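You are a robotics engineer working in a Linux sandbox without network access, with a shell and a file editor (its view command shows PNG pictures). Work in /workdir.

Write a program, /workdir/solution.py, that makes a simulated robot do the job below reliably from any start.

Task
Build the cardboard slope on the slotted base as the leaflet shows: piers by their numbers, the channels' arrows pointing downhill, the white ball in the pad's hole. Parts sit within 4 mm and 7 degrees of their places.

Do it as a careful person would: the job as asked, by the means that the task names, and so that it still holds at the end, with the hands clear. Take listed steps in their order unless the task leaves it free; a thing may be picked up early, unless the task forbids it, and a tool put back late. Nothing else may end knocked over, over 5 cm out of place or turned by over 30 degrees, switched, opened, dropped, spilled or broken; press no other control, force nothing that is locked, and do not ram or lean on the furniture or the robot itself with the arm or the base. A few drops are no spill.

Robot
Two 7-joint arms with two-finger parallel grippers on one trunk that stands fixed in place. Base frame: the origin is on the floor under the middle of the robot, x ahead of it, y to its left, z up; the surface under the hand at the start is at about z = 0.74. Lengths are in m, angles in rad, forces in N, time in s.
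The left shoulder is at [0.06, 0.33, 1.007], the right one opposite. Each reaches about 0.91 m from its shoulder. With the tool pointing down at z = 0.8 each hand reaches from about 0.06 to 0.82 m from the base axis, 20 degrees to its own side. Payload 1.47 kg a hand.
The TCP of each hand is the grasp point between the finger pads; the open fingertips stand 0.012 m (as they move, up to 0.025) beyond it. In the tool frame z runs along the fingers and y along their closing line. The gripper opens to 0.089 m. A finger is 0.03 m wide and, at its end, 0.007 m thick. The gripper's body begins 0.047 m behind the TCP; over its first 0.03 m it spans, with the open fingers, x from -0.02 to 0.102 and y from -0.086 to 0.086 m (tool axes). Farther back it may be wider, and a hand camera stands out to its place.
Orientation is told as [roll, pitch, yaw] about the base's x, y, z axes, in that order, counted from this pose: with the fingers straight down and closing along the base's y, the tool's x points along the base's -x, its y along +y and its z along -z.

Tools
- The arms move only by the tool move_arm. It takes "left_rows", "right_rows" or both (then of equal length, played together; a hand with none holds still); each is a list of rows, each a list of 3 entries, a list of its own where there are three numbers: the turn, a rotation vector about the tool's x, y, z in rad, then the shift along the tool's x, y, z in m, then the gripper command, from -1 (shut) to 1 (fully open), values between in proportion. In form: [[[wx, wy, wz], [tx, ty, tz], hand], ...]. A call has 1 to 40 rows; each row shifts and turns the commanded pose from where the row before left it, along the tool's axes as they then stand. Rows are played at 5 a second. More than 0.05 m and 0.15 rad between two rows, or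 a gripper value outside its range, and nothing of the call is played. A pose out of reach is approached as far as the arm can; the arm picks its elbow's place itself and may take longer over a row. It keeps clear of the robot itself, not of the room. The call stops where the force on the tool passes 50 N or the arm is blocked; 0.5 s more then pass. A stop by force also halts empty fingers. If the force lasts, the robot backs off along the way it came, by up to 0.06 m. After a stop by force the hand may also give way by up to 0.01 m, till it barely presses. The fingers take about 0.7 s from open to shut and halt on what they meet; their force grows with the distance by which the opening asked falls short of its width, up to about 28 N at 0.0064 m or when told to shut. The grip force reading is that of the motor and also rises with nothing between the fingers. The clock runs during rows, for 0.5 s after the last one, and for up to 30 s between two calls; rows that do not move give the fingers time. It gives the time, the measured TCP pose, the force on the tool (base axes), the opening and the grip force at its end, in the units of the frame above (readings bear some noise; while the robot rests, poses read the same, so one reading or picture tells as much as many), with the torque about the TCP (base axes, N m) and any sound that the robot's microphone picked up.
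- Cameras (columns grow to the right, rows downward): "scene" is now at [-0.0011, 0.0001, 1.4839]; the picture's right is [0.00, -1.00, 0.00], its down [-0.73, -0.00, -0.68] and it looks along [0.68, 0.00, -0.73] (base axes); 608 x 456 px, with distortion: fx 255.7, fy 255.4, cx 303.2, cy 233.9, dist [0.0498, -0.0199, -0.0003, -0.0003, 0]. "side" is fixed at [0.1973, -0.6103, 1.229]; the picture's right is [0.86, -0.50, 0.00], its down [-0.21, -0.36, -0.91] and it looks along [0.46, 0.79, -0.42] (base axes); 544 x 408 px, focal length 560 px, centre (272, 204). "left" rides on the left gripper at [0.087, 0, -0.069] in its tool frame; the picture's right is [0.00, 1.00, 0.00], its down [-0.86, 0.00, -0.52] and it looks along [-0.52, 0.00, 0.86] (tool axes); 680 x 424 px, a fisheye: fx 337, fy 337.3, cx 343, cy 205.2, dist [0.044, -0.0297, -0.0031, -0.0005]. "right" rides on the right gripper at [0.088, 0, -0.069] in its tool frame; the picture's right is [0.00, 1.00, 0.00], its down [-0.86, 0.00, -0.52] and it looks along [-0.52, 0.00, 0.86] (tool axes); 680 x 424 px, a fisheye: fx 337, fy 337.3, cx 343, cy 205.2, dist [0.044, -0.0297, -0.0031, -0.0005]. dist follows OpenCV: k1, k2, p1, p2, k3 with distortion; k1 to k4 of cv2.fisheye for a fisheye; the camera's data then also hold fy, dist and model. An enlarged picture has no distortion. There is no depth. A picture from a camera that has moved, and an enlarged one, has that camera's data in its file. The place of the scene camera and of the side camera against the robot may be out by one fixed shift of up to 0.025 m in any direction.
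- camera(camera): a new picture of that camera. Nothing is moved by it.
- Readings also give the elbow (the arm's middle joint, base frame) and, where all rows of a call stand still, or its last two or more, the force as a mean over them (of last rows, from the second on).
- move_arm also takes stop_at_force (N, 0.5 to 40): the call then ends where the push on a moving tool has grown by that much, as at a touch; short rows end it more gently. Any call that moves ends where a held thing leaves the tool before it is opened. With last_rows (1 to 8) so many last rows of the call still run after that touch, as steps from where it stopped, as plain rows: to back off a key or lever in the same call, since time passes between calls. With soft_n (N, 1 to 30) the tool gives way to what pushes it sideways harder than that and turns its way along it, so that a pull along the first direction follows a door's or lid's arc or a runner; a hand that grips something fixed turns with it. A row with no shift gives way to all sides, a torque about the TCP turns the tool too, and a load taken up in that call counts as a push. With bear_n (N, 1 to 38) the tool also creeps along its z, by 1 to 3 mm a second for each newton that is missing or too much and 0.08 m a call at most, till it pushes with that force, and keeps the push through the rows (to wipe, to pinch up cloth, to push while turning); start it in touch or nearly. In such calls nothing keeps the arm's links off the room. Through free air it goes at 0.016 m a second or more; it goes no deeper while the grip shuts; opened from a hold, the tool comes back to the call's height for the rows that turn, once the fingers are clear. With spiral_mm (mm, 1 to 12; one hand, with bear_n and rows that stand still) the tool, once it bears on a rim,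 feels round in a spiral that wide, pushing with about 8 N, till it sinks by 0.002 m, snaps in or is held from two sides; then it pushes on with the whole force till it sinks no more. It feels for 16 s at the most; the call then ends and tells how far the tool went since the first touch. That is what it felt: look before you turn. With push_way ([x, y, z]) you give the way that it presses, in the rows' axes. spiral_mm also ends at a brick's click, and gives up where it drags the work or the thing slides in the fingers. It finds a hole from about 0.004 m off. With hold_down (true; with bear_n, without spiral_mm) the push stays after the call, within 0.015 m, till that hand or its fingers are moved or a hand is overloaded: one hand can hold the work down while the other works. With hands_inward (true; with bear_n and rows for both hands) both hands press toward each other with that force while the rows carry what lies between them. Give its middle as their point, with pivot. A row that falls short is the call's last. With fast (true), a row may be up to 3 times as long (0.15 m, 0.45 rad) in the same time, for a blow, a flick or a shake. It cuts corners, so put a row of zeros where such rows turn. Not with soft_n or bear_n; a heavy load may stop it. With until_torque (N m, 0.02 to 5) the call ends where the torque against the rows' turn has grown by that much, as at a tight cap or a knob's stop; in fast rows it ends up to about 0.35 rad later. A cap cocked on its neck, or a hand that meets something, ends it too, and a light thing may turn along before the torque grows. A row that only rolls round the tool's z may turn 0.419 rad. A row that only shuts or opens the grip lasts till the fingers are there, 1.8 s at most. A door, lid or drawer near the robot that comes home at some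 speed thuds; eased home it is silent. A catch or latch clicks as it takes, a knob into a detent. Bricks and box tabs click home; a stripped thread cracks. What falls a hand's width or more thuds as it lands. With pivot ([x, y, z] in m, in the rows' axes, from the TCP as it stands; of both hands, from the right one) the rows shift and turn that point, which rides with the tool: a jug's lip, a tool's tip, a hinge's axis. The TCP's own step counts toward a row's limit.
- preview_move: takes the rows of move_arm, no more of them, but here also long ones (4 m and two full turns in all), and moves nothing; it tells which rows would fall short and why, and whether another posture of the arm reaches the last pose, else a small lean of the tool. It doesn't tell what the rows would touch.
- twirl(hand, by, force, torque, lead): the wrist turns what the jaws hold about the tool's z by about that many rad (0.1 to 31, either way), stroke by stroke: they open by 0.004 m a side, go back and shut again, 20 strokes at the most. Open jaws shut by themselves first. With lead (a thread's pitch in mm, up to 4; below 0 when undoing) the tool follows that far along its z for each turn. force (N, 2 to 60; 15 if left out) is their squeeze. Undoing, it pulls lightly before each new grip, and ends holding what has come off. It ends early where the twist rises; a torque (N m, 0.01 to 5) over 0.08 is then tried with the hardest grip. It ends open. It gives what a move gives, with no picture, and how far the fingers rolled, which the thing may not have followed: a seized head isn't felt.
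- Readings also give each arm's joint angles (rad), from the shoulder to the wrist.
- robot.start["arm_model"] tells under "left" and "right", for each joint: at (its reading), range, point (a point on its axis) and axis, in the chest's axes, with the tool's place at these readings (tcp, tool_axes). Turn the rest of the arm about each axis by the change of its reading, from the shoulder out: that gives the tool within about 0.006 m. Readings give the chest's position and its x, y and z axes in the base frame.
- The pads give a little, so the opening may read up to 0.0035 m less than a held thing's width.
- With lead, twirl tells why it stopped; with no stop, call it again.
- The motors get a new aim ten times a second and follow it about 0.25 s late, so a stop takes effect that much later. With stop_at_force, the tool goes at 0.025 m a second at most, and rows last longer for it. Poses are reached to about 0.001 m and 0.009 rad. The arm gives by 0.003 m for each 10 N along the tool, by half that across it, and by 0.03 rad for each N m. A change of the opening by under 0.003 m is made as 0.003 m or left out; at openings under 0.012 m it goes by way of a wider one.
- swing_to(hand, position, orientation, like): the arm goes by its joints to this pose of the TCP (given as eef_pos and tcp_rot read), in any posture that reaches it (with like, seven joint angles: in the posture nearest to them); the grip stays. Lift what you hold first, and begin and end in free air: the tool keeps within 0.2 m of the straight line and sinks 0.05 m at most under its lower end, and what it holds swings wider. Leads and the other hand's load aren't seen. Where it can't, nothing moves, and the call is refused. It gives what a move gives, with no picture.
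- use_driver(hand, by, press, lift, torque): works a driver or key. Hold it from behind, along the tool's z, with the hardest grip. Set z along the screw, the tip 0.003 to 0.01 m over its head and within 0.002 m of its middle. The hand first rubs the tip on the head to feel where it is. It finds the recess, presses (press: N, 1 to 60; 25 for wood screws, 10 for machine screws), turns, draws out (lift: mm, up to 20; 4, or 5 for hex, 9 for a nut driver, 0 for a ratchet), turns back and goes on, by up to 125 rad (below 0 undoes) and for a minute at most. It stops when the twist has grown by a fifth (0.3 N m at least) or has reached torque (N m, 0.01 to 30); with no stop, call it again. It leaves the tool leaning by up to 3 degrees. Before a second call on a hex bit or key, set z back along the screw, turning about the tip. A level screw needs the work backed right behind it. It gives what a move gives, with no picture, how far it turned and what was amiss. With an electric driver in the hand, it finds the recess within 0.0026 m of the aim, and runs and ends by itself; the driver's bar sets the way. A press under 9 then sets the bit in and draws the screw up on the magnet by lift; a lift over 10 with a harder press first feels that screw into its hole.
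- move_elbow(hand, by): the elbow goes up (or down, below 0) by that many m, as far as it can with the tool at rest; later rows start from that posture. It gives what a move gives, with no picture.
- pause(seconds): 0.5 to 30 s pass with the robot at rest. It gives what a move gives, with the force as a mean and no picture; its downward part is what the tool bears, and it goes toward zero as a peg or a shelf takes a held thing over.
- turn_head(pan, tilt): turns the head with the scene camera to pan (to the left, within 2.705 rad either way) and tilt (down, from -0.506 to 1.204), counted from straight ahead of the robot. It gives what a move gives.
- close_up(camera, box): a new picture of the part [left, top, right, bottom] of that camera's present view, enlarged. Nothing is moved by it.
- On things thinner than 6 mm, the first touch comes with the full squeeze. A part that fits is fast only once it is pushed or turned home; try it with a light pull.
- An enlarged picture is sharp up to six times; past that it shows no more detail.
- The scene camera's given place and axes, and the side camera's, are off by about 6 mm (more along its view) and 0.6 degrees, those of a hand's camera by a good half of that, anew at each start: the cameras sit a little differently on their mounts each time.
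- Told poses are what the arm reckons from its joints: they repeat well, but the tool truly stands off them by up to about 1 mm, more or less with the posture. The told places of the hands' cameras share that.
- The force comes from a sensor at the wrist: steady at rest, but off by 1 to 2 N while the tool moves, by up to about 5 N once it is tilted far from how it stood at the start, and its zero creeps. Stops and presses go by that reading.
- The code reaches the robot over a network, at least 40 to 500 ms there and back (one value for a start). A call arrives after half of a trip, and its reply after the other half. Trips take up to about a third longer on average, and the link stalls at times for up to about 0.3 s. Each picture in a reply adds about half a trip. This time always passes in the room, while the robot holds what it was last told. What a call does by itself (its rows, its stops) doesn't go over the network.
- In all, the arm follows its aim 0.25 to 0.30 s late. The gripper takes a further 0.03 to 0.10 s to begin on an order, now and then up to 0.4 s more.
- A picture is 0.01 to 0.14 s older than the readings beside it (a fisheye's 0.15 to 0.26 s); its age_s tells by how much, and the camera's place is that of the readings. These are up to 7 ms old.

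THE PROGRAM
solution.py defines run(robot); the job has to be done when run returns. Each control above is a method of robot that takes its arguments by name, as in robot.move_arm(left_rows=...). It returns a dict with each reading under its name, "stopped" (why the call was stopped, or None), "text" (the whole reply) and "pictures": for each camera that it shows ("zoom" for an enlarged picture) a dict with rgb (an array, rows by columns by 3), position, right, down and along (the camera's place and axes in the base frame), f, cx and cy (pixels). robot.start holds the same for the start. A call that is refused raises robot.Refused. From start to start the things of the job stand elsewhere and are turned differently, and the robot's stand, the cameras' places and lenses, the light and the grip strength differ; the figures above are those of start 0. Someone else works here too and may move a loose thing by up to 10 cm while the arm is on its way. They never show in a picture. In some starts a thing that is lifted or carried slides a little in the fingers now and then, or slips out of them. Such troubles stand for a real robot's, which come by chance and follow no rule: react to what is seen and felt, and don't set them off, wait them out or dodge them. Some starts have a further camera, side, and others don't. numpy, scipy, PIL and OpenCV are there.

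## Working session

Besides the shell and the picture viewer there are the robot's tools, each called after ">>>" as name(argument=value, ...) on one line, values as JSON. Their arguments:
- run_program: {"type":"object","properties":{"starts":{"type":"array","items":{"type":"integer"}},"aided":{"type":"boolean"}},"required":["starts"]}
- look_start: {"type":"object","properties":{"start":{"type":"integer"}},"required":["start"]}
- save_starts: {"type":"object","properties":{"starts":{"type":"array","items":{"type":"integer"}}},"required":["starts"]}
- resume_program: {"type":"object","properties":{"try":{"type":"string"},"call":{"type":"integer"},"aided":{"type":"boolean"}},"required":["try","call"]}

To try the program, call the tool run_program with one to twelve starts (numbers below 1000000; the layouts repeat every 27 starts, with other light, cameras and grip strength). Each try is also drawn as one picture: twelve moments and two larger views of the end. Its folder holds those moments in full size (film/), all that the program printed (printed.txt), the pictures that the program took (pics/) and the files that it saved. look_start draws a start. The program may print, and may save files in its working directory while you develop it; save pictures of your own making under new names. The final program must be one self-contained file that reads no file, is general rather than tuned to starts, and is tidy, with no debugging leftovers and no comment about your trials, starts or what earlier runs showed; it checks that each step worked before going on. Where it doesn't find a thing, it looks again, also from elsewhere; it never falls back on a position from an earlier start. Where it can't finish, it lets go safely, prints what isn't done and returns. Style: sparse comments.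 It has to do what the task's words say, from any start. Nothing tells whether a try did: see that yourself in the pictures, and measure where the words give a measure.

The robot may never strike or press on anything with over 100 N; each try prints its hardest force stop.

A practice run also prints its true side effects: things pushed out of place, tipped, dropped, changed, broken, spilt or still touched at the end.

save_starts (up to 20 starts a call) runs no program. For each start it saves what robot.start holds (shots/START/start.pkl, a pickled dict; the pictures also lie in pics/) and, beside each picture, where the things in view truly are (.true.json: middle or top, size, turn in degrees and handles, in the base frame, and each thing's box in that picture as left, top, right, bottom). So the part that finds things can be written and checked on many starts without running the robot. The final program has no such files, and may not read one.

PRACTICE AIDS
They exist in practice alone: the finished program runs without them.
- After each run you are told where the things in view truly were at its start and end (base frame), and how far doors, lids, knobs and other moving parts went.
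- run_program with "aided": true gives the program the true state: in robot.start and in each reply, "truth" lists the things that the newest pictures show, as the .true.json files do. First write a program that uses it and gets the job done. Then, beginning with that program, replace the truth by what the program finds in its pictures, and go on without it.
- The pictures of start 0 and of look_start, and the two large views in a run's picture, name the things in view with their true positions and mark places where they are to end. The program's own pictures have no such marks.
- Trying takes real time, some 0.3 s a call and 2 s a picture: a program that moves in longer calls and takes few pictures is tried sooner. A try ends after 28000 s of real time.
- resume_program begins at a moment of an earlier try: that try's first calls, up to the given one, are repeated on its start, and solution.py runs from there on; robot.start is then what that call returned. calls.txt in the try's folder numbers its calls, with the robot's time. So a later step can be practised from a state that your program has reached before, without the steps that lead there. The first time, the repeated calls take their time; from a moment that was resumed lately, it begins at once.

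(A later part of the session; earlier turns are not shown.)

```bash
cd /workdir && cat src/c_vision.py src/c_wfind.py
```

```text
ON_TABLE = play((10, 10, 0), (0, 0, 10))
MOUNT_PLAY = play((4, 4, 6), 0.5)
POSE_PLAY = play(0.6, 0.1)
FINE = (3, 2, 1.5, 1.0)
COARSE = (6, 4, 2.5, 1.5, 1.0)


class Lens:
    """What is learnt about one camera: how it truly sits on its mount, and its colour cast."""

    def __init__(self):
        self.frame = np.eye(4)
        self.gains = None


class View:
    """A picture with its camera, as maps of lightness and colour. Brown tells cardboard from wood."""

    def __init__(self, picture, lens, screens=()):
        self.lens, self.screens = lens, screens
        axes = np.array([picture[key] for key in ("right", "down", "along")], float).T
        self.told = pose(picture["position"], Rotation.from_matrix(axes).as_matrix())
        self.frame = np.eye(4)
        self.focal = np.array([picture["f"], picture.get("fy", picture["f"])])
        self.centre = np.array([picture["cx"], picture["cy"]]) - 0.5
        self.model, self.dist = picture.get("model"), picture.get("dist")
        rgb = cv2.GaussianBlur(np.asarray(picture["rgb"], np.float32), (0, 0), 0.7)
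        self.size = np.array(rgb.shape[1::-1])
        if lens.gains is None:
            lit = rgb[(rgb.min(2) > 30) & (rgb.max(2) < 240)]
            lens.gains = 1 / np.median(lit / lit.mean(1, keepdims=True), 0)
        r, g, b = cv2.split((rgb * lens.gains).astype(np.float32))
        floor = 0.12 * np.percentile(g, 70)
        light = np.log((r + g + b) / 3 + floor)
        red, yellow = (r - g) / (r + g + floor), (g - b) / (g + b + floor)
        self.tones = [light, red, yellow, red - 0.4 * yellow, light, light]
        self.rgb = picture["rgb"]  #DBG

    @property
    def camera(self):
        return self.told @ self.lens.frame @ self.frame

    @property
    def eye(self):
        return self.camera[:3, 3]

    def pixels(self, local):
        x, y, z = local[..., 0], local[..., 1], local[..., 2]
        if self.model == "fisheye":
            radius = np.hypot(x, y) + 1e-12
            angle = np.minimum(np.arctan2(radius, z), 1.4)
            scale = angle * np.polyval(np.r_[self.dist[::-1], 1], angle ** 2) / radius
        else:
            scale = 1 / np.maximum(z, 1e-3)
            if self.model:
                square = np.minimum((x * x + y * y) * scale ** 2, 3)
                scale = scale * (1 + square * (self.dist[0] + square * self.dist[1]))
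        return np.stack([x * scale, y * scale], -1) * self.focal + self.centre

    def project(self, points):
        return self.pixels(carry(inverse(self.camera), points))

    def holds(self, pixels, margin=2):
        inside = ((pixels > margin) & (pixels < self.size - 1 - margin)).all(-1)
        if self.model == "fisheye":
            inside &= np.linalg.norm((pixels - self.centre) / self.focal, axis=-1) < 1.0
        return inside

    def read(self, tone, pixels):
        where = pixels.reshape(len(pixels), -1, 2).astype(np.float32)
        values = cv2.remap(self.tones[tone], where, None, cv2.INTER_LINEAR, borderMode=cv2.BORDER_REPLICATE)
        return values.reshape(pixels.shape[:-1])

    def sample(self, image, points):
        """A map of the picture's size, read at a grid of points; 0 outside it."""
        return cv2.remap(image, self.project(points).astype(np.float32), None, cv2.INTER_LINEAR)

    def shows(self, points, things=()):
        """Which points lie in the picture, hidden neither by the grippers nor by the things."""
        shown = self.holds(self.project(points), 4)
        for frame, boxes in self.screens:
            shown &= first_hit(carry(inverse(frame), self.eye), carry(inverse(frame), points), boxes) > 1
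        for thing in things:
            shown &= thing.hits(self.eye, points) > 0.985
        return shown

    def mask(self, things):
        """The pixels that the things cover."""
        mask = np.zeros(self.size[::-1], np.uint8)
        for thing in things:
            for corners in thing.shape.corners:
                steps = [np.linspace(corners[k], corners[k + 4], 2 + int(np.ptp(corners[:, 0]) / 0.05)) for k in range(4)]
                pixels = np.clip(self.project(carry(thing.frame, np.stack(steps, 1))), -3000, 3000)
                for piece in np.concatenate([pixels[:-1], pixels[1:]], 1):
                    cv2.fillConvexPoly(mask, cv2.convexHull(np.round(piece * 4).astype(np.int32)), 1, shift=2)
        return mask


def visible_edges(view, thing, scene):
    """The thing's edge samples that should show in the view, in its own axes."""
    eye = carry(inverse(thing.frame), view.eye)
    rows = thing.shape.edges(eye)
    rows = rows[view.holds(view.project(carry(thing.frame, rows[:, :3])), 4)]
    outside, inside = (carry(thing.frame, rows[:, :3] + by * MM * across(rows, eye)) for by in (1.5, -1.5))
    others = [other for other in scene if other.name != thing.name]
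    keep = view.shows(outside, others) & view.shows(inside, others)
    for other in others:
        if other.shape.tone == RED:
            keep &= ~np.isin(rows[:, 9], (RED, YELLOW, BROWN)) | np.isinf(other.hits(view.eye, outside))
        elif other.shape is HOLDER:
            rows[(rows[:, 9] == RED) & np.isfinite(other.hits(view.eye, outside)), 9] = BROWN
    return rows[keep]


# By tone: the least step that makes an edge, and how unsure its place is, in pixels and in metres.
STEP_NEEDED = np.array([0.07, 0.035, 0.04, 0.014, 0.07, 0.045])
EDGE_BLUR = np.array([0.45, 0.7, 0.7, 0.8, 0.45, 0.45])
EDGE_DOUBT = np.array([0.2, 0.25, 0.55, 0.3, 0.9, 0.2]) * MM


class Match:
    """Edge samples of one thing in one view, and where the picture shows them."""

    def __init__(self, view, thing, rows, span):
        self.view, self.thing, self.points = view, thing, rows[:, :3]
        world, turn = carry(thing.frame, self.points), thing.frame[:3, :3].T
        pixels = view.project(world)
        tangent = unit(view.project(world + 1e-4 * rows[:, 3:6] @ turn) - pixels)
        normal = tangent[:, ::-1] * (1, -1)
        falling = view.project(world + 1e-4 * rows[:, 6:9] @ turn) - pixels
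        self.normal = normal * np.sign((normal * falling).sum(1))[:, None]
        scale = view.focal[0] / np.linalg.norm(world - view.eye, axis=1)
        tones = rows[:, 9].astype(int)
        self.noise = np.maximum(EDGE_BLUR[tones], EDGE_DOUBT[tones] * scale)
        step = np.maximum(0.5, span * scale / 10)
        offsets, aside = np.arange(-13, 14), np.linspace(-1, 1, 5)
        reach = np.maximum(1.0, 0.9 * MM * scale)
        grid = (pixels[:, None, None] + (step[:, None] * self.normal)[:, None, None] * offsets[:, None, None]
                + (reach[:, None] * tangent)[:, None, None] * aside[:, None])
        profile = np.zeros(grid.shape[:2])
        for tone in set(tones):
            profile[tones == tone] = view.read(tone, grid[tones == tone]).mean(2)
        grey = np.isin(tones, (LIGHT, BEVEL))
        profile[grey] = np.exp(profile[grey] - profile[grey].mean(1, keepdims=True))
        drop = (profile[:, :-4] + profile[:, 1:-3] - profile[:, 3:-1] - profile[:, 4:]) / 2
        drop[tones == EITHER] = np.abs(drop[tones == EITHER])
        inner = drop[:, 1:-1]
        peaks = (inner >= drop[:, :-2]) & (inner >= drop[:, 2:]) & (inner > STEP_NEEDED[tones, None])
        spread = (offsets[3:-3] * (step / np.maximum(span * scale, 1.5))[:, None]) ** 2
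        best = (np.where(peaks, np.sqrt(np.abs(inner)), 0) * np.exp(-spread)).argmax(1)
        index = np.arange(len(best))
        before, peak, after = (drop[index, best + k] for k in range(3))
        fine = np.clip((before - after) / (2 * np.minimum(before - 2 * peak + after, -1e-6)), -0.5, 0.5)
        self.found = peaks[index, best]
        self.seen = pixels + ((best - 10 + fine) * step)[:, None] * self.normal
        self.slack = np.maximum(self.noise * 2, span * scale * 0.35)

    def errors(self):
        return ((self.view.project(carry(self.thing.frame, self.points)) - self.seen) * self.normal).sum(1)

    def agreeing(self):
        return self.found & (np.abs(self.errors()) < 3 * self.noise)

    def slopes(self, mover):
        """How the errors change with a step of the mover in its own axes; None if it has no part in them."""
        if mover is self.view or mover is self.view.lens:
            frame, sign = self.view.camera, -1
        elif mover is self.thing or mover is self.thing.carrier:
            frame, sign = mover.frame, 1
        else:
            return None
        world = carry(self.thing.frame, self.points)
        moved = self.view.project(world + 1e-5 * frame[:3, :3].T[:, None]) - self.view.project(world)
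        pull = (moved * self.normal).sum(2).T / 1e-5
        return sign * np.c_[pull, np.cross(carry(inverse(frame), world), pull)]


def fit(views, things, free, others=(), spans=COARSE):
    """Moves the free things, views and lenses, each within its play, till the things' edges lie on the pictures'.

    Each thing's fit becomes the share of its visible edges that the pictures confirm. Where too few are visible,
    a known thing has the benefit of the doubt."""
    origins = [getattr(mover, "own", np.eye(4)) for mover in free]
    scale = np.concatenate(list(free.values()))
    names = {thing.name for thing in things}
    scene = list(things) + [other for other in others if other.name not in names]
    matches = []
    for span in spans:
        pairs = [(view, thing, visible_edges(view, thing, scene)) for view in views for thing in things]
        matches = [Match(*pair, span * MM) for pair in pairs if len(pair[2]) > 3]
        slopes = [np.hstack([np.zeros((len(match.points), 6)) if part is None else part
                             for part in map(match.slopes, free)]) * scale for match in matches]
        for _ in range(3):
            moved = np.concatenate([difference(origin, getattr(mover, "own", mover.frame))
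                                    for origin, mover in zip(origins, free)])
            normal, side = np.eye(len(scale)), -moved / np.where(scale > 0, scale, np.inf)
            for match, rows in zip(matches, slopes):
                errors = match.errors()
                weights = 0.25 * match.found / (match.noise * (1 + (errors / match.slack) ** 2)) ** 2
                normal += rows.T @ (rows * weights[:, None])
                side -= rows.T @ (weights * errors)
            for mover, step in zip(free, (np.linalg.solve(normal, side) * scale).reshape(-1, 6)):
                mover.frame = nudged(mover.frame, step)
    for thing in things:
        verdicts = [verdict for match in matches if match.thing is thing for verdict in match.agreeing()]
        thing.fit = np.mean(verdicts + [thing.known] * max(thing.shape.enough - len(verdicts), 0))
    return matches


CELL = 2 * MM
BENCH = np.array([(0.36, -0.60), (0.96, 0.50)])


def about(point, radius):
    return np.array([point[:2] - radius, point[:2] + radius])


def table_grid(area, z):
    x, y = np.meshgrid(*(np.arange(low, high, CELL) for low, high in area.T), indexing="ij")
    return np.stack([x, y, np.full_like(x, TABLE + z)], -1)


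def falls(view, tone, area, z):
    """For eight directions, maps of the level at height z that tell where the tone falls that way."""
    pixels = view.project(table_grid(area, z))
    level = view.read(tone, pixels)
    slope = np.stack([cv2.Sobel(level, cv2.CV_32F, 0, 1), cv2.Sobel(level, cv2.CV_32F, 1, 0)], -1) / 4
    size = np.linalg.norm(slope, axis=-1, keepdims=True)
    slope *= view.holds(pixels, 4)[..., None] * size / (size ** 2 + (1.5 * STEP_NEEDED[tone]) ** 2)
    ways = np.float32([(np.cos(angle), np.sin(angle)) for angle in np.arange(8) * 45 * DEG])
    return np.array([cv2.dilate(np.maximum(-slope @ way, 0) ** 2, np.ones((2, 2))) for way in ways])


def propose(view, shape, yaws, area, count):
    """The likeliest poses of the shape, upright on the table, with its origin in the area."""
    above = np.array([0.01, -0.02, 2.0])
    rows = shape.edges(above)
    rows = rows[::max(1, len(rows) // 90)]
    places, ways = rows[:, :3], across(rows, above)
    border = int(np.linalg.norm(places[:, :2], axis=1).max() / CELL) + 2
    wider = area + np.array([[-border], [border]]) * CELL
    maps, layers = {}, []
    for z, tone in zip(np.round(places[:, 2] / (3 * MM)) * 3 * MM, rows[:, 9].astype(int)):
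        if (tone, z) not in maps:
            maps[tone, z] = falls(view, tone, wider, z)
            if tone in (RED, YELLOW):
                maps[tone, z] = np.maximum(maps[tone, z], falls(view, tone, wider, min(z, 3 * MM)))
        layers.append(maps[tone, z])
    grid = table_grid(area - CELL / 2, 0)
    size = np.minimum(np.array(layers[0].shape[1:]) - 2 * border, grid.shape[:2])
    best, best_yaw = np.zeros(size, np.float32), np.zeros(size)
    for yaw in yaws:
        cells = np.round(places @ rot(UP * yaw).T / CELL).astype(int) + border
        sides = np.round((np.arctan2(ways[:, 1], ways[:, 0]) + yaw) / (45 * DEG)).astype(int) % 8
        score = np.zeros(size, np.float32)
        for layer, side, (i, j, _) in zip(layers, sides, cells):
            score += layer[side, i:i + size[0], j:j + size[1]]
        best_yaw[score > best] = yaw
        best = np.maximum(best, score)
    frames, grid = [], grid[:size[0], :size[1]]
    for _ in range(count):
        cell = np.unravel_index(best.argmax(), best.shape)
        frames.append(flat(*grid[cell][:2], best_yaw[cell]))
        local = carry(inverse(frames[-1]), grid[..., :2] @ np.eye(2, 3) + UP * carry(frames[-1], shape.middle)[2])
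        best[box_distance(local, np.array([[shape.low, shape.high]])) < 8 * MM] = 0
    return frames


def table_play(frame):
    """The play of a thing that lies on the table with one of its axes upright."""
    upright = np.abs(frame[2, :3]) > 0.7
    return play(np.where(upright, 0.6, 10.0), np.where(upright, 10.0, 0.3))


def search(view, thing, yaws, area, others):
    """Poses of a thing that stands upright on the table, the best confirmed first."""
    found = [thing.at(frame) for frame in propose(view, thing.shape, np.arange(*yaws) * DEG, area, 3)]
    for candidate in found:
        refit([view], candidate, table_play(candidate.frame), others)
    return sorted(found, key=lambda thing: -thing.fit)


def fit_mount(views, base):
    """Fits the base, and the way that the views' camera sits on its mount."""
    base.frame = flat(*base.frame[:2, 3], yaw_of(base.frame))
    free = {base: ON_TABLE, views[0].lens: MOUNT_PLAY, **dict.fromkeys(views, POSE_PLAY)}
    for _ in range(3):
        for view in views:
            seen = propose(view, BASE, yaw_of(base.frame) + np.arange(-3, 4) * DEG, about(base.middle, 0.03), 1)[0]
            view.frame = view.frame @ inverse(view.camera) @ base.frame @ inverse(seen) @ view.camera
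            fit([view], [base], {view: play(12, 1.5)}, spans=(7, 5, 3, 2))
        fit(views, [base], free, spans=(4,) + FINE)
        if base.fit > 0.92:
            return


def refit(views, thing, slack, others, spans=COARSE):
    """Fits one thing; a channel is turned to match its arrows."""
    fit(views, [thing], {thing: slack}, others, spans)
    if thing.shape is CHANNEL and sum(arrow_contrast(view, thing, others) for view in views) < -0.04:
        thing.frame = thing.frame @ pose(axes=rot(UP * np.pi))
        fit(views, [thing], {thing: slack}, others, FINE)


def arrow_contrast(view, channel, others=()):
    """Above zero if the arrows point along the channel's x, below if they point the other way."""
    tones = []
    for points in (BARBS * (-1, 1, 1), BARBS):
        points = carry(channel.frame, points)
        shown = view.shows(points, [channel] + [other for other in others if other.name != channel.name])
        if shown.sum() < 3:
            return 0.0
        tones.append(view.read(LIGHT, view.project(points[shown])).mean())
    return tones[0] - tones[1]


def looks_white(view, ball, others):
    """Whether the ball's face is even, pale, and lighter than what lies round it."""
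    angles = np.arange(24)[:, None] * 15 * DEG
    first = unit(np.cross(view.eye - ball.middle, (1, 0, 0)))
    rim = BALL.radius * (np.cos(angles) * first + np.sin(angles) * unit(np.cross(view.eye - ball.middle, first)))
    face, around = (ball.middle + np.concatenate([rim * part for part in parts]) for parts in ((0.1, 0.3, 0.5), (1.6, 2)))
    face = face[view.shows(face, [other for other in others if other.name != ball.name])]
    around = around[view.shows(around)]
    if len(face) < 20 or len(around) < 10:
        return False
    light, red, yellow = (view.read(tone, view.project(face)) for tone in (LIGHT, RED, YELLOW))
    beside = np.median(view.read(LIGHT, view.project(around)))
    return np.ptp(light) < 0.6 and np.percentile(light, 80) > beside and np.median(red) < 0.08 and np.median(yellow) < 0.11


def pale_spots(view, grid):
    """For a level grid, how much lighter than its surroundings a pale spot of the ball's size is."""
    pixels = view.project(grid)
    light, red, yellow = (view.read(tone, pixels) for tone in (LIGHT, RED, YELLOW))
    offsets = np.round([(8 * np.cos(angle), 8 * np.sin(angle)) for angle in np.arange(12) * 30 * DEG]).astype(int)
    around = np.sort([np.roll(cv2.blur(light, (2, 2)), offset, (0, 1)) for offset in offsets], 0)[-3]
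    pale = cv2.blur(np.maximum(red, yellow * 0.7), (3, 3)) < 0.08
    inner = cv2.erode(cv2.blur(light, (3, 3)), np.ones((2, 2)))
    return np.where(pale & view.holds(pixels, 8), inner - around, -1)


def search_ball(view, others):
    """White balls on the table, the base, the holder or the pad, the best confirmed first."""
    found = []
    for level, count in ((0, 6), (DECK, 9), (DECK + 16, 11)):
        grid = table_grid(BENCH, (level + 12) * MM)
        score = pale_spots(view, grid)
        if level:
            floors = [other.distance(grid - 12 * MM * UP) for other in others if other.shape in (BASE, HOLDER, PAD)]
            score[np.min(floors, 0) > MM] = -1
        while len(found) < count and score.max() > -0.05:
            spot = grid[np.unravel_index(score.argmax(), score.shape)]
            score[np.linalg.norm(grid - spot, axis=-1) < 14 * MM] = -1
            if view.shows(spot[None], others)[0] and all(other.distance(spot) > 6 * MM for other in others):
                found.append(Thing("ball", BALL, flat(*spot[:2], 0, TABLE + (level + BALL_RADIUS) * MM)))
                refit([view], found[-1], play((5, 5, 0), 0), others, (4, 2.5, 1.5))
    return sorted((ball for ball in found if looks_white(view, ball, others)), key=lambda ball: -ball.fit)


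def clutter_map(views, things):
    """Points of the table where every view that shows them has colour or edges that the things don't explain."""
    grid = table_grid(BENCH, 8 * MM)
    votes, looks = np.zeros((2, *grid.shape[:2]))
    for view in views:
        pixels = view.project(grid)
        light, red, yellow = (view.read(tone, pixels) for tone in (LIGHT, RED, YELLOW))
        known = cv2.remap(view.mask(things), pixels.astype(np.float32), None, cv2.INTER_NEAREST)
        open_table = view.shows(grid.reshape(-1, 3)).reshape(known.shape) & (cv2.dilate(known, np.ones((9, 9))) == 0)
        odd = (cv2.morphologyEx(light, cv2.MORPH_GRADIENT, np.ones((3, 3))) > 0.2) | (np.hypot(red, yellow) > 0.12)
        votes += open_table & (cv2.dilate(np.uint8(odd & open_table), np.ones((3, 3))) > 0)
        looks += open_table
    taken = cv2.morphologyEx(np.uint8((votes == looks) & (looks > 0)), cv2.MORPH_OPEN, np.ones((3, 3)))
    return grid[::2, ::2][taken[::2, ::2] > 0]


def sort_cards(views, holder):
    """The slots of the cards in the holder, in the order whose outlines best cover the pictures' cardboard."""
    choices = [[Thing(name, CARDS[name], slot, holder) for name in CARDS] for slot in HOLDER_SLOTS]
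    orders = list(itertools.permutations(range(len(CARDS))))
    scores = np.zeros(len(orders))
    for view in views:
        masks = np.array([[view.mask([card]) for card in row] for row in choices], bool)
        doubtful = masks.any((0, 1)) & ~masks.all(1).any(0)
        if doubtful.sum() < 100:
            continue
        card_tone = np.percentile(view.tones[RED][masks.all(1).any(0)], 70)
        limit = card_tone * np.where(view.mask([holder])[doubtful], 0.62, 0.4)
        evidence = np.clip((view.tones[RED][doubtful] - limit) / (0.15 * card_tone), -1, 1)
        masks = masks[:, :, doubtful]
        scores += [evidence[masks[range(len(order)), order].any(0)].sum() for order in orders]
    log("order", np.sort(scores)[::-1][:4].round())  #DBG
    return [row[k] for row, k in zip(choices, orders[scores.argmax()])]


def stray_cardboard(view, others):
    """By pixel: 1 for cardboard that is none of the known things, -1 for anything else, 0 on known cardboard."""
    known = cv2.dilate(view.mask([other for other in others if other.shape.tone == RED]), np.ones((9, 9)))
    evidence = np.clip((view.tones[BROWN] - 0.06) / 0.014, -1, 1)
    return np.float32(np.where(known, np.minimum(evidence, 0), evidence))


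def stray_spots(view, others, last):
    """Where on the table such cardboard shows, the nearest to the last place first."""
    grid = table_grid(BENCH, 10 * MM)
    evidence = stray_cardboard(view, others)
    evidence[view.mask([other for other in others if other.shape is LEAFLET]) > 0] = -1
    level = cv2.blur(view.sample(evidence, grid), (7, 7))
    count, labels = cv2.connectedComponents(np.uint8(level > 0.5))
    return sorted((grid[labels == k].mean(0) for k in range(1, count)), key=lambda spot: np.linalg.norm(spot - last))


def outline_scores(views, maps, halves, places, turns):
    """How much stray cardboard a box covers in the pictures at each of its poses, less what lies just round it."""
    scores = np.zeros(len(places))
    for size, weight in ((halves, 2), (halves + 4 * MM, -1)):
        counts = np.maximum(np.round(size / (6 * MM)).astype(int), 1)
        for axis in range(3):
            ticks = [(-1, 1) if k == axis else (np.arange(n) * 2 + 1) / n - 1 for k, n in enumerate(counts)]
            points = places[:, None] + (np.array(list(itertools.product(*ticks))) * size) @ turns.transpose(0, 2, 1)
            for view, evidence in zip(views, maps):
                facing = np.abs((turns[:, :, axis] * unit(places - view.eye)).sum(1))
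                scores += weight * view.sample(evidence, points).mean(1) * facing * size.prod() / size[axis]
    sunk = np.maximum(TABLE - places[:, 2] + np.abs(turns[:, 2]) @ halves, 0)
    return scores / (halves.prod() / halves.min()) - sunk / 0.01


def rough_poses(views, maps, shape, point):
    """Poses of the shape's box near the point whose outlines match the stray cardboard, by a random search."""
    random, halves = np.random.default_rng(0), shape.high - shape.middle
    places = random.uniform((-0.16, -0.16, 0), (0.16, 0.16, 0.12), (300, 300, 3)) + (*point[:2], TABLE)
    votes = sum(view.sample(evidence, places) for view, evidence in zip(views, maps))
    places = places[votes > len(views) / 2]
    if not len(places):
        return []
    places = places[random.integers(len(places), size=1500)]
    turns = Rotation.from_quat(random.normal(size=(len(places), 4))).as_matrix()
    scores = outline_scores(views, maps, halves, places, turns)
    for scale, count in zip(np.geomspace(1, 0.08, 60), np.geomspace(500, 60, 60).astype(int)):
        best = np.argsort(-scores)[:count]
        places, turns, scores = places[best], turns[best], scores[best]
        steps = random.normal(size=(count, 6)) * play(10, 20) * scale * (random.random((count, 6)) < 0.5)
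        trial = places + np.einsum("nij,nj->ni", turns, steps[:, :3]), turns @ rot(steps[:, 3:])
        trial_scores = outline_scores(views, maps, halves, *trial)
        better = trial_scores > scores
        places[better], turns[better], scores[better] = trial[0][better], trial[1][better], trial_scores[better]
    chosen = []
    for k in np.argsort(-scores):
        if all(np.linalg.norm(places[k] - places[j]) > 0.012 or np.abs(np.diag(turns[k].T @ turns[j])).min() < 0.96
               for j in chosen):
            chosen.append(k)
    return [pose(places[k], turns[k]) @ pose(-shape.middle) for k in chosen[:3]]


def covered(view, evidence, thing, others):
    """The evidence at the pixels of an enlarged picture where the thing shows."""
    pixels = np.argwhere(view.mask([thing])[::2, ::2])[:, ::-1] * 2
    rays = carry(view.camera, np.c_[(pixels - view.centre) / view.focal, np.ones(len(pixels))])
    depths = np.minimum(thing.hits(view.eye, rays), 1)[:, None]
    shown = view.shows(view.eye + (rays - view.eye) * depths, [other for other in others if other.shape is not LEAFLET])
    return evidence[pixels[shown, 1], pixels[shown, 0]]


def flips(shape):
    """The turns of a shape after which its outline is much the same."""
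    centre = pose(shape.middle + UP * 3 * MM * (shape is CHANNEL))
    step = 90 if abs(np.diff(shape.high - shape.low)[1]) < 12 * MM else 180
    return [centre @ pose(axes=rot((angle * DEG, 0, 0))) @ inverse(centre) for angle in range(0, 360, step)]


def search_fallen(views, part, others, point, guesses):
    """The likeliest pose of a cardboard part that may lie anyhow near the point."""
    shape, maps, ranks = part.shape, [stray_cardboard(view, others) for view in views], {}

    def best_with(frames):
        for thing in map(part.at, frames):
            refit(views, thing, play(6, 8), others)
            evidence = np.concatenate([covered(view, image, thing, others) for view, image in zip(views, maps)] + [[-1]])
            thing.fit *= np.clip(min(evidence[evidence != 0].mean() + 0.3, 4 * evidence.mean()), 0, 1)
            ranks[thing] = evidence.sum() * (thing.fit + 0.3) * (1 + 0.04 * thing.frame[2, 2])
            thing.rank = ranks[thing]  #DBG
        search_fallen.ranks = sorted(ranks, key=ranks.get, reverse=True)  #DBG
        return max(ranks, key=ranks.get)

    frames = rough_poses(views, [cv2.GaussianBlur(evidence, (0, 0), 2) for evidence in maps], shape, point)
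    best = best_with(guesses + [frame @ flip for frame in frames for flip in flips(shape)])
    return best_with([best.frame @ flip @ pose(axes=rot(UP * yaw)) for flip in flips(shape) for yaw in (0, np.pi)])
```

>>> run_program(starts=[27,28,29,30,31,32,33,34,35,36,37,38], aided=true)

```text
start 27: the program ran to its end; ended at 393 s after 236 calls; force stops 0; side effects: none; picture: runs/033_start27/film.png
truly, at the start (base frame, m): card pier middle [0.638, 0.217, 0.798], turned -92.0 degrees; card pier middle [0.643, 0.337, 0.79], turned -92.0 degrees; card pier middle [0.637, 0.177, 0.776], turned -92.0 degrees; card pier middle [0.641, 0.297, 0.769], turned -92.0 degrees; card backstop middle [0.64, 0.257, 0.776], turned -92.0 degrees; card channel middle [0.66, -0.055, 0.749], turned -97.0 degrees; card channel middle [0.736, 0.016, 0.749], turned -92.0 degrees; target pad middle [0.654, -0.198, 0.748], turned 31.0 degrees; white ball middle [0.774, -0.197, 0.749], turned -22.0 degrees; metal spacer middle [0.576, -0.298, 0.76], turned -90.0 degrees; orange ball middle [0.532, -0.322, 0.755], turned 90.0 degrees; pier holder middle [0.64, 0.257, 0.749], turned -92.0 degrees; metal spacer middle [0.624, -0.298, 0.76], turned -90.0 degrees; metal spacer middle [0.576, -0.346, 0.76], turned -90.0 degrees; orange ball middle [0.532, -0.37, 0.755], turned 90.0 degrees; metal spacer middle [0.624, -0.346, 0.76], turned -90.0 degrees
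truly, at the end (base frame, m): card pier middle [0.559, 0.3, 0.798], turned -90.0 degrees; card pier middle [0.559, 0.19, 0.79], turned -90.0 degrees; card pier middle [0.559, 0.14, 0.776], turned -90.0 degrees; card pier middle [0.559, 0.03, 0.769], turned -90.0 degrees; card backstop middle [0.559, -0.055, 0.776], turned -90.0 degrees; card channel middle [0.559, 0.085, 0.793], turned -90.0 degrees; card channel middle [0.559, 0.244, 0.836], turned -90.0 degrees; target pad middle [0.559, -0.018, 0.766], turned 90.0 degrees; white ball middle [0.559, -0.018, 0.781], turned -70.0 degrees; metal spacer middle [0.576, -0.298, 0.76], turned -90.0 degrees; metal spacer middle [0.624, -0.298, 0.76], turned -90.0 degrees; orange ball middle [0.532, -0.322, 0.755], turned 90.0 degrees; metal spacer middle [0.576, -0.346, 0.76], turned -90.0 degrees; metal spacer middle [0.624, -0.346, 0.76], turned -90.0 degrees; orange ball middle [0.532, -0.37, 0.755], turned 90.0 degrees; metal spacer middle [0.576, -0.394, 0.76], turned -90.0 degrees
The slope is built.

start 28: the program ran to its end; ended at 492 s after 258 calls; force stops 0; side effects: none; picture: runs/033_start28/film.png
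truly, at the start (base frame, m): card pier middle [0.658, 0.25, 0.798], turned -96.0 degrees; card pier middle [0.67, 0.37, 0.79], turned -96.0 degrees; card pier middle [0.654, 0.211, 0.776], turned -96.0 degrees; card pier middle [0.666, 0.33, 0.769], turned -96.0 degrees; card backstop middle [0.662, 0.29, 0.776], turned -96.0 degrees; card channel middle [0.665, -0.02, 0.749], turned -84.0 degrees; card channel middle [0.735, 0.077, 0.749], turned -92.0 degrees; target pad middle [0.61, -0.171, 0.748], turned -87.0 degrees; white ball middle [0.775, -0.129, 0.749], turned 150.0 degrees; pier holder middle [0.662, 0.29, 0.749], turned -96.0 degrees
truly, at the end (base frame, m): card pier middle [0.559, 0.3, 0.798], turned -90.0 degrees; card pier middle [0.559, 0.19, 0.79], turned -90.0 degrees; card pier middle [0.559, 0.14, 0.776], turned -90.0 degrees; card pier middle [0.559, 0.03, 0.769], turned -90.0 degrees; card backstop middle [0.559, -0.055, 0.776], turned -90.0 degrees; card channel middle [0.56, 0.084, 0.793], turned -90.0 degrees; card channel middle [0.56, 0.243, 0.836], turned -90.0 degrees; target pad middle [0.559, -0.018, 0.766], turned -91.0 degrees; white ball middle [0.559, -0.018, 0.781], turned 77.0 degrees; metal spacer middle [0.576, -0.298, 0.76], turned -90.0 degrees; metal spacer middle [0.624, -0.298, 0.76], turned -90.0 degrees; orange ball middle [0.532, -0.322, 0.755], turned 90.0 degrees; metal spacer middle [0.576, -0.346, 0.76], turned -90.0 degrees; metal spacer middle [0.624, -0.346, 0.76], turned -90.0 degrees; orange ball middle [0.532, -0.37, 0.755], turned 90.0 degrees; metal spacer middle [0.576, -0.394, 0.76], turned -90.0 degrees
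The slope is built.

start 29: the program ran to its end; ended at 421 s after 258 calls; force stops 0; side effects: none; picture: runs/033_start29/film.png
truly, at the start (base frame, m): card pier middle [0.671, 0.213, 0.798], turned -74.0 degrees; card pier middle [0.638, 0.328, 0.79], turned -74.0 degrees; card pier middle [0.682, 0.175, 0.776], turned -74.0 degrees; card pier middle [0.649, 0.29, 0.769], turned -74.0 degrees; card backstop middle [0.66, 0.251, 0.776], turned -74.0 degrees; card channel middle [0.636, -0.175, 0.749], turned -94.0 degrees; card channel middle [0.717, 0.044, 0.749], turned -120.0 degrees; target pad middle [0.555, -0.276, 0.748], turned 131.0 degrees; white ball middle [0.74, -0.166, 0.749], turned -165.0 degrees; pier holder middle [0.66, 0.251, 0.749], turned -74.0 degrees
truly, at the end (base frame, m): card pier middle [0.559, 0.2, 0.798], turned -89.0 degrees; card pier middle [0.559, 0.089, 0.79], turned -90.0 degrees; card pier middle [0.559, 0.04, 0.776], turned -90.0 degrees; card pier middle [0.56, -0.07, 0.769], turned -89.0 degrees; card backstop middle [0.559, -0.155, 0.776], turned -91.0 degrees; card channel middle [0.56, -0.016, 0.793], turned -90.0 degrees; card channel middle [0.559, 0.143, 0.836], turned -89.0 degrees; target pad middle [0.56, -0.117, 0.766], turned -180.0 degrees; white ball middle [0.56, -0.117, 0.781], turned 156.0 degrees; metal spacer middle [0.576, -0.398, 0.76], turned -90.0 degrees; metal spacer middle [0.624, -0.398, 0.76], turned -90.0 degrees; orange ball middle [0.532, -0.422, 0.755], turned 90.0 degrees; metal spacer middle [0.576, -0.446, 0.76], turned -90.0 degrees; metal spacer middle [0.624, -0.446, 0.76], turned -90.0 degrees; orange ball middle [0.532, -0.47, 0.755], turned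 90.0 degrees; metal spacer middle [0.576, -0.494, 0.76], turned -90.0 degrees
The slope is built.

start 30: the program ran to its end; ended at 439 s after 239 calls; force stops 0; side effects: none; picture: runs/033_start30/film.png
truly, at the start (base frame, m): card pier middle [0.68, 0.157, 0.798], turned -96.0 degrees; card pier middle [0.693, 0.276, 0.79], turned -96.0 degrees; card pier middle [0.676, 0.117, 0.776], turned -96.0 degrees; card pier middle [0.689, 0.236, 0.769], turned -96.0 degrees; card backstop middle [0.684, 0.197, 0.776], turned -96.0 degrees; card channel middle [0.634, -0.033, 0.749], turned 90.0 degrees; card channel middle [0.714, -0.054, 0.749], turned -90.0 degrees; target pad middle [0.637, -0.242, 0.748], turned -99.0 degrees; white ball middle [0.785, -0.21, 0.749], turned -22.0 degrees; metal spacer middle [0.576, -0.398, 0.76], turned -90.0 degrees; orange ball middle [0.532, -0.422, 0.755], turned 90.0 degrees; metal spacer middle [0.624, -0.398, 0.76], turned -90.0 degrees; ball rest middle [0.724, -0.265, 0.745], turned -90.0 degrees; metal spacer middle [0.576, -0.446, 0.76], turned -90.0 degrees; orange ball middle [0.532, -0.47, 0.755], turned 90.0 degrees; metal spacer middle [0.624, -0.446, 0.76], turned -90.0 degrees
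truly, at the end (base frame, m): card pier middle [0.559, 0.2, 0.798], turned -90.0 degrees; card pier middle [0.559, 0.09, 0.79], turned -90.0 degrees; card pier middle [0.559, 0.04, 0.776], turned -90.0 degrees; card pier middle [0.559, -0.07, 0.769], turned -90.0 degrees; card backstop middle [0.559, -0.155, 0.776], turned -90.0 degrees; card channel middle [0.56, 0.144, 0.836], turned -90.0 degrees; card channel middle [0.559, -0.018, 0.793], turned -90.0 degrees; target pad middle [0.558, -0.118, 0.766], turned -90.0 degrees; white ball middle [0.558, -0.118, 0.781], turned -103.0 degrees; metal spacer middle [0.576, -0.398, 0.76], turned -90.0 degrees; metal spacer middle [0.624, -0.398, 0.76], turned -90.0 degrees; orange ball middle [0.532, -0.422, 0.755], turned 90.0 degrees; metal spacer middle [0.576, -0.446, 0.76], turned -90.0 degrees; metal spacer middle [0.624, -0.446, 0.76], turned -90.0 degrees; orange ball middle [0.532, -0.47, 0.755], turned 90.0 degrees; metal spacer middle [0.576, -0.494, 0.76], turned -90.0 degrees
The slope is built.

start 31: the program ran to its end; ended at 394 s after 244 calls; force stops 0; side effects: none; picture: runs/033_start31/film.png
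truly, at the start (base frame, m): card pier middle [0.717, 0.077, 0.798], turned -88.0 degrees; card pier middle [0.713, 0.197, 0.79], turned -88.0 degrees; card pier middle [0.718, 0.037, 0.776], turned -88.0 degrees; card pier middle [0.714, 0.157, 0.769], turned -88.0 degrees; card backstop middle [0.715, 0.117, 0.776], turned -88.0 degrees; card channel middle [0.659, -0.107, 0.749], turned -84.0 degrees; card channel middle [0.729, -0.141, 0.749], turned -91.0 degrees; target pad middle [0.616, -0.371, 0.748], turned 49.0 degrees; white ball middle [0.832, -0.322, 0.749], turned -143.0 degrees; metal spacer middle [0.576, -0.448, 0.76], turned -90.0 degrees; orange ball middle [0.532, -0.472, 0.755], turned 90.0 degrees; metal spacer middle [0.624, -0.448, 0.76], turned -90.0 degrees; metal spacer middle [0.576, -0.496, 0.76], turned -90.0 degrees; orange ball middle [0.532, -0.52, 0.755], turned 90.0 degrees
truly, at the end (base frame, m): card pier middle [0.559, 0.15, 0.798], turned -90.0 degrees; card pier middle [0.559, 0.04, 0.79], turned -90.0 degrees; card pier middle [0.559, -0.01, 0.776], turned -90.0 degrees; card pier middle [0.559, -0.12, 0.769], turned -90.0 degrees; card backstop middle [0.559, -0.205, 0.776], turned -89.0 degrees; card channel middle [0.558, 0.095, 0.836], turned -90.0 degrees; card channel middle [0.559, -0.066, 0.793], turned -90.0 degrees; target pad middle [0.559, -0.167, 0.766], turned 90.0 degrees; white ball middle [0.559, -0.167, 0.781], turned 114.0 degrees; metal spacer middle [0.576, -0.448, 0.76], turned -90.0 degrees; metal spacer middle [0.624, -0.448, 0.76], turned -90.0 degrees; orange ball middle [0.532, -0.472, 0.755], turned 90.0 degrees; metal spacer middle [0.576, -0.496, 0.76], turned -90.0 degrees; metal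 spacer middle [0.624, -0.496, 0.76], turned -90.0 degrees; orange ball middle [0.532, -0.52, 0.755], turned 90.0 degrees; metal spacer middle [0.576, -0.544, 0.76], turned -90.0 degrees
The slope is built.

start 32: the program ran to its end; ended at 474 s after 245 calls; force stops 0; side effects: none; picture: runs/033_start32/film.png
truly, at the start (base frame, m): card pier middle [0.67, 0.253, 0.798], turned -99.0 degrees; card pier middle [0.689, 0.372, 0.79], turned -99.0 degrees; card pier middle [0.664, 0.214, 0.776], turned -99.0 degrees; card pier middle [0.683, 0.332, 0.769], turned -99.0 degrees; card backstop middle [0.677, 0.293, 0.776], turned -99.0 degrees; card channel middle [0.647, -0.129, 0.749], turned -108.0 degrees; card channel middle [0.724, -0.068, 0.749], turned 94.0 degrees; target pad middle [0.534, -0.26, 0.748], turned -160.0 degrees; white ball middle [0.81, -0.191, 0.749], turned -112.0 degrees
truly, at the end (base frame, m): card pier middle [0.559, 0.25, 0.798], turned -90.0 degrees; card pier middle [0.559, 0.14, 0.79], turned -90.0 degrees; card pier middle [0.559, 0.09, 0.776], turned -90.0 degrees; card pier middle [0.559, -0.02, 0.769], turned -90.0 degrees; card backstop middle [0.559, -0.105, 0.776], turned -90.0 degrees; card channel middle [0.559, 0.193, 0.836], turned -90.0 degrees; card channel middle [0.559, 0.035, 0.793], turned -89.0 degrees; target pad middle [0.559, -0.067, 0.766], turned -180.0 degrees; white ball middle [0.559, -0.067, 0.781], turned 146.0 degrees; metal spacer middle [0.576, -0.348, 0.76], turned -90.0 degrees; metal spacer middle [0.624, -0.348, 0.76], turned -90.0 degrees; orange ball middle [0.532, -0.372, 0.755], turned 90.0 degrees; metal spacer middle [0.576, -0.396, 0.76], turned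 -90.0 degrees; metal spacer middle [0.624, -0.396, 0.76], turned -90.0 degrees; orange ball middle [0.532, -0.42, 0.755], turned 90.0 degrees; metal spacer middle [0.576, -0.444, 0.76], turned -90.0 degrees
The slope is built.

start 33: the program ran to its end; ended at 386 s after 240 calls; force stops 0; side effects: none; picture: runs/033_start33/film.png
truly, at the start (base frame, m): card pier middle [0.709, 0.207, 0.798], turned -79.0 degrees; card pier middle [0.687, 0.325, 0.79], turned -79.0 degrees; card pier middle [0.717, 0.167, 0.776], turned -79.0 degrees; card pier middle [0.695, 0.285, 0.769], turned -79.0 degrees; card backstop middle [0.702, 0.246, 0.776], turned -79.0 degrees; card channel middle [0.671, -0.06, 0.749], turned 93.0 degrees; card channel middle [0.728, -0.142, 0.749], turned -92.0 degrees; target pad middle [0.639, -0.254, 0.748], turned 70.0 degrees; white ball middle [0.576, -0.243, 0.749], turned -68.0 degrees; pier holder middle [0.702, 0.246, 0.749], turned -79.0 degrees; metal spacer middle [0.576, -0.398, 0.76], turned -90.0 degrees; orange ball middle [0.532, -0.422, 0.755], turned 90.0 degrees; metal spacer middle [0.624, -0.398, 0.76], turned -90.0 degrees; ball rest middle [0.724, -0.265, 0.745], turned -90.0 degrees; metal spacer middle [0.576, -0.446, 0.76], turned -90.0 degrees; orange ball middle [0.532, -0.47, 0.755], turned 90.0 degrees
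truly, at the end (base frame, m): card pier middle [0.559, 0.2, 0.798], turned -90.0 degrees; card pier middle [0.559, 0.09, 0.79], turned -90.0 degrees; card pier middle [0.559, 0.04, 0.776], turned -90.0 degrees; card pier middle [0.559, -0.07, 0.769], turned -90.0 degrees; card backstop middle [0.559, -0.155, 0.776], turned -90.0 degrees; card channel middle [0.559, -0.015, 0.793], turned -90.0 degrees; card channel middle [0.559, 0.144, 0.836], turned -90.0 degrees; target pad middle [0.558, -0.118, 0.766], turned 90.0 degrees; white ball middle [0.558, -0.118, 0.781], turned -61.0 degrees; metal spacer middle [0.576, -0.398, 0.76], turned -90.0 degrees; metal spacer middle [0.624, -0.398, 0.76], turned -90.0 degrees; orange ball middle [0.532, -0.422, 0.755], turned 90.0 degrees; metal spacer middle [0.576, -0.446, 0.76], turned -90.0 degrees; metal spacer middle [0.624, -0.446, 0.76], turned -90.0 degrees; orange ball middle [0.532, -0.47, 0.755], turned 90.0 degrees; metal spacer middle [0.576, -0.494, 0.76], turned -90.0 degrees
The slope is built.

start 34: the program ran to its end; ended at 478 s after 277 calls; force stops 0; side effects: none; picture: runs/033_start34/film.png
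truly, at the start (base frame, m): card pier middle [0.696, 0.078, 0.798], turned -77.0 degrees; card pier middle [0.669, 0.195, 0.79], turned -77.0 degrees; card pier middle [0.705, 0.039, 0.776], turned -77.0 degrees; card pier middle [0.678, 0.156, 0.769], turned -77.0 degrees; card backstop middle [0.687, 0.117, 0.776], turned -77.0 degrees; card channel middle [0.658, -0.122, 0.749], turned -95.0 degrees; card channel middle [0.719, -0.14, 0.749], turned -85.0 degrees; target pad middle [0.567, -0.233, 0.748], turned -158.0 degrees; white ball middle [0.644, -0.287, 0.749], turned -15.0 degrees; metal spacer middle [0.576, -0.398, 0.76], turned -90.0 degrees; orange ball middle [0.532, -0.422, 0.755], turned 90.0 degrees; pier holder middle [0.687, 0.117, 0.749], turned -77.0 degrees; metal spacer middle [0.624, -0.398, 0.76], turned -90.0 degrees; metal spacer middle [0.576, -0.446, 0.76], turned -90.0 degrees; orange ball middle [0.532, -0.47, 0.755], turned 90.0 degrees; metal spacer middle [0.624, -0.446, 0.76], turned -90.0 degrees
truly, at the end (base frame, m): card pier middle [0.559, 0.2, 0.798], turned -90.0 degrees; card pier middle [0.559, 0.09, 0.79], turned -90.0 degrees; card pier middle [0.559, 0.04, 0.776], turned -90.0 degrees; card pier middle [0.559, -0.07, 0.769], turned -90.0 degrees; card backstop middle [0.559, -0.155, 0.776], turned -90.0 degrees; card channel middle [0.559, 0.144, 0.836], turned -90.0 degrees; card channel middle [0.559, -0.016, 0.793], turned -90.0 degrees; target pad middle [0.559, -0.118, 0.766], turned 180.0 degrees; white ball middle [0.559, -0.118, 0.781], turned 2.0 degrees; metal spacer middle [0.576, -0.398, 0.76], turned -90.0 degrees; metal spacer middle [0.624, -0.398, 0.76], turned -90.0 degrees; orange ball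 middle [0.532, -0.422, 0.755], turned 90.0 degrees; metal spacer middle [0.576, -0.446, 0.76], turned -90.0 degrees; metal spacer middle [0.624, -0.446, 0.76], turned -90.0 degrees; orange ball middle [0.532, -0.47, 0.755], turned 90.0 degrees; metal spacer middle [0.576, -0.494, 0.76], turned -90.0 degrees
Trying again: the pier 1 slipped from the fingers
The slope is built.

start 35: the program ran to its end; ended at 492 s after 251 calls; force stops 0; side effects: none; picture: runs/033_start35/film.png
truly, at the start (base frame, m): card pier middle [0.723, 0.274, 0.798], turned -73.0 degrees; card pier middle [0.687, 0.389, 0.79], turned -73.0 degrees; card pier middle [0.735, 0.236, 0.776], turned -73.0 degrees; card pier middle [0.699, 0.35, 0.769], turned -73.0 degrees; card backstop middle [0.711, 0.312, 0.776], turned -73.0 degrees; card channel middle [0.67, -0.129, 0.749], turned -91.0 degrees; card channel middle [0.743, -0.04, 0.749], turned -104.0 degrees; target pad middle [0.571, -0.231, 0.748], turned 155.0 degrees; white ball middle [0.716, -0.285, 0.749], turned -173.0 degrees; pier holder middle [0.711, 0.312, 0.749], turned -73.0 degrees; metal spacer middle [0.626, -0.348, 0.76], turned -90.0 degrees; orange ball middle [0.582, -0.372, 0.755], turned 90.0 degrees; metal spacer middle [0.674, -0.348, 0.76], turned -90.0 degrees
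truly, at the end (base frame, m): card pier middle [0.609, 0.25, 0.798], turned -90.0 degrees; card pier middle [0.609, 0.14, 0.79], turned -90.0 degrees; card pier middle [0.608, 0.089, 0.776], turned -90.0 degrees; card pier middle [0.609, -0.021, 0.769], turned -90.0 degrees; card backstop middle [0.609, -0.105, 0.776], turned -90.0 degrees; card channel middle [0.608, 0.033, 0.793], turned -90.0 degrees; card channel middle [0.609, 0.194, 0.836], turned -90.0 degrees; target pad middle [0.609, -0.067, 0.766], turned -180.0 degrees; white ball middle [0.609, -0.067, 0.781], turned -173.0 degrees; metal spacer middle [0.626, -0.348, 0.76], turned -90.0 degrees; orange ball middle [0.582, -0.372, 0.755], turned 90.0 degrees; metal spacer middle [0.626, -0.396, 0.76], turned -90.0 degrees; metal spacer middle [0.674, -0.348, 0.76], turned -90.0 degrees; orange ball middle [0.582, -0.42, 0.755], turned 90.0 degrees; metal spacer middle [0.674, -0.396, 0.76], turned -90.0 degrees; metal spacer middle [0.626, -0.444, 0.76], turned -90.0 degrees
The slope is built.

start 36: the program ran to its end; ended at 492 s after 286 calls; force stops 0; side effects: none; picture: runs/033_start36/film.png
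truly, at the start (base frame, m): card pier middle [0.675, 0.196, 0.798], turned -110.0 degrees; card pier middle [0.716, 0.309, 0.79], turned -110.0 degrees; card pier middle [0.662, 0.159, 0.776], turned -110.0 degrees; card pier middle [0.703, 0.272, 0.769], turned -110.0 degrees; card backstop middle [0.689, 0.234, 0.776], turned -110.0 degrees; card channel middle [0.646, -0.029, 0.749], turned -93.0 degrees; card channel middle [0.721, -0.019, 0.749], turned -83.0 degrees; target pad middle [0.601, -0.172, 0.748], turned 135.0 degrees; white ball middle [0.763, -0.226, 0.749], turned -73.0 degrees; metal spacer middle [0.576, -0.298, 0.76], turned -90.0 degrees; orange ball middle [0.532, -0.322, 0.755], turned 90.0 degrees; metal spacer middle [0.624, -0.298, 0.76], turned -90.0 degrees; metal spacer middle [0.576, -0.346, 0.76], turned -90.0 degrees; orange ball middle [0.532, -0.37, 0.755], turned 90.0 degrees; ball rest middle [0.724, -0.165, 0.745], turned -90.0 degrees; metal spacer middle [0.624, -0.346, 0.76], turned -90.0 degrees
truly, at the end (base frame, m): card pier middle [0.559, 0.3, 0.798], turned -90.0 degrees; card pier middle [0.559, 0.19, 0.79], turned -90.0 degrees; card pier middle [0.559, 0.14, 0.776], turned -90.0 degrees; card pier middle [0.559, 0.03, 0.769], turned -90.0 degrees; card backstop middle [0.559, -0.055, 0.776], turned -90.0 degrees; card channel middle [0.559, 0.084, 0.793], turned -90.0 degrees; card channel middle [0.559, 0.243, 0.836], turned -90.0 degrees; target pad middle [0.558, -0.018, 0.766], turned -180.0 degrees; white ball middle [0.558, -0.018, 0.781], turned -117.0 degrees; metal spacer middle [0.576, -0.298, 0.76], turned -90.0 degrees; metal spacer middle [0.624, -0.298, 0.76], turned -90.0 degrees; orange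 ball middle [0.532, -0.322, 0.755], turned 90.0 degrees; metal spacer middle [0.576, -0.346, 0.76], turned -90.0 degrees; metal spacer middle [0.624, -0.346, 0.76], turned -90.0 degrees; orange ball middle [0.532, -0.37, 0.755], turned 90.0 degrees; metal spacer middle [0.576, -0.394, 0.76], turned -90.0 degrees
Trying again: the upper channel didn't stay in its place
The slope is built.

start 37: the program ran to its end; ended at 461 s after 247 calls; force stops 0; side effects: none; picture: runs/033_start37/film.png
truly, at the start (base frame, m): card pier middle [0.693, 0.177, 0.798], turned -92.0 degrees; card pier middle [0.697, 0.297, 0.79], turned -92.0 degrees; card pier middle [0.692, 0.137, 0.776], turned -92.0 degrees; card pier middle [0.696, 0.257, 0.769], turned -92.0 degrees; card backstop middle [0.695, 0.217, 0.776], turned -92.0 degrees; card channel middle [0.637, -0.108, 0.749], turned -112.0 degrees; card channel middle [0.722, -0.132, 0.749], turned -91.0 degrees; target pad middle [0.538, -0.295, 0.748], turned -7.0 degrees; white ball middle [0.772, -0.207, 0.749], turned 25.0 degrees; pier holder middle [0.695, 0.217, 0.749], turned -92.0 degrees; metal spacer middle [0.576, -0.398, 0.76], turned -90.0 degrees; orange ball middle [0.532, -0.422, 0.755], turned 90.0 degrees; metal spacer middle [0.624, -0.398, 0.76], turned -90.0 degrees; metal spacer middle [0.576, -0.446, 0.76], turned -90.0 degrees; orange ball middle [0.532, -0.47, 0.755], turned 90.0 degrees
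truly, at the end (base frame, m): card pier middle [0.559, 0.2, 0.798], turned -90.0 degrees; card pier middle [0.559, 0.09, 0.79], turned -90.0 degrees; card pier middle [0.559, 0.04, 0.776], turned -90.0 degrees; card pier middle [0.559, -0.07, 0.769], turned -90.0 degrees; card backstop middle [0.559, -0.155, 0.776], turned -90.0 degrees; card channel middle [0.56, 0.145, 0.836], turned -90.0 degrees; card channel middle [0.559, -0.017, 0.793], turned -91.0 degrees; target pad middle [0.559, -0.118, 0.766], turned 0.0 degrees; white ball middle [0.559, -0.118, 0.781], turned -19.0 degrees; metal spacer middle [0.576, -0.398, 0.76], turned -90.0 degrees; metal spacer middle [0.624, -0.398, 0.76], turned -90.0 degrees; orange ball middle [0.532, -0.422, 0.755], turned 90.0 degrees; metal spacer middle [0.576, -0.446, 0.76], turned -90.0 degrees; metal spacer middle [0.624, -0.446, 0.76], turned -90.0 degrees; orange ball middle [0.532, -0.47, 0.755], turned 90.0 degrees; metal spacer middle [0.576, -0.494, 0.76], turned -90.0 degrees
The slope is built.

start 38: the program ran to its end; ended at 482 s after 247 calls; force stops 0; side effects: none; picture: runs/033_start38/film.png
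truly, at the start (base frame, m): card pier middle [0.652, 0.165, 0.798], turned -104.0 degrees; card pier middle [0.681, 0.282, 0.79], turned -104.0 degrees; card pier middle [0.642, 0.126, 0.776], turned -104.0 degrees; card pier middle [0.671, 0.243, 0.769], turned -104.0 degrees; card backstop middle [0.661, 0.204, 0.776], turned -104.0 degrees; card channel middle [0.656, -0.015, 0.749], turned 70.0 degrees; card channel middle [0.729, -0.12, 0.749], turned -91.0 degrees; target pad middle [0.563, -0.287, 0.748], turned 50.0 degrees; white ball middle [0.812, -0.187, 0.749], turned 146.0 degrees; metal spacer middle [0.576, -0.398, 0.76], turned -90.0 degrees; orange ball middle [0.532, -0.422, 0.755], turned 90.0 degrees; pier holder middle [0.661, 0.204, 0.749], turned -104.0 degrees; metal spacer middle [0.624, -0.398, 0.76], turned -90.0 degrees; ball rest middle [0.724, -0.265, 0.745], turned -90.0 degrees; metal spacer middle [0.576, -0.446, 0.76], turned -90.0 degrees; orange ball middle [0.532, -0.47, 0.755], turned 90.0 degrees
truly, at the end (base frame, m): card pier middle [0.559, 0.2, 0.798], turned -90.0 degrees; card pier middle [0.559, 0.09, 0.79], turned -90.0 degrees; card pier middle [0.559, 0.04, 0.776], turned -90.0 degrees; card pier middle [0.559, -0.07, 0.769], turned -90.0 degrees; card backstop middle [0.559, -0.155, 0.776], turned -90.0 degrees; card channel middle [0.559, 0.144, 0.836], turned -90.0 degrees; card channel middle [0.56, -0.017, 0.793], turned -90.0 degrees; target pad middle [0.558, -0.118, 0.766], turned 90.0 degrees; white ball middle [0.558, -0.118, 0.781], turned 36.0 degrees; metal spacer middle [0.576, -0.398, 0.76], turned -90.0 degrees; metal spacer middle [0.624, -0.398, 0.76], turned -90.0 degrees; orange ball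 middle [0.532, -0.422, 0.755], turned 90.0 degrees; metal spacer middle [0.576, -0.446, 0.76], turned -90.0 degrees; metal spacer middle [0.624, -0.446, 0.76], turned -90.0 degrees; orange ball middle [0.532, -0.47, 0.755], turned 90.0 degrees; metal spacer middle [0.576, -0.494, 0.76], turned -90.0 degrees
The slope is built.
```

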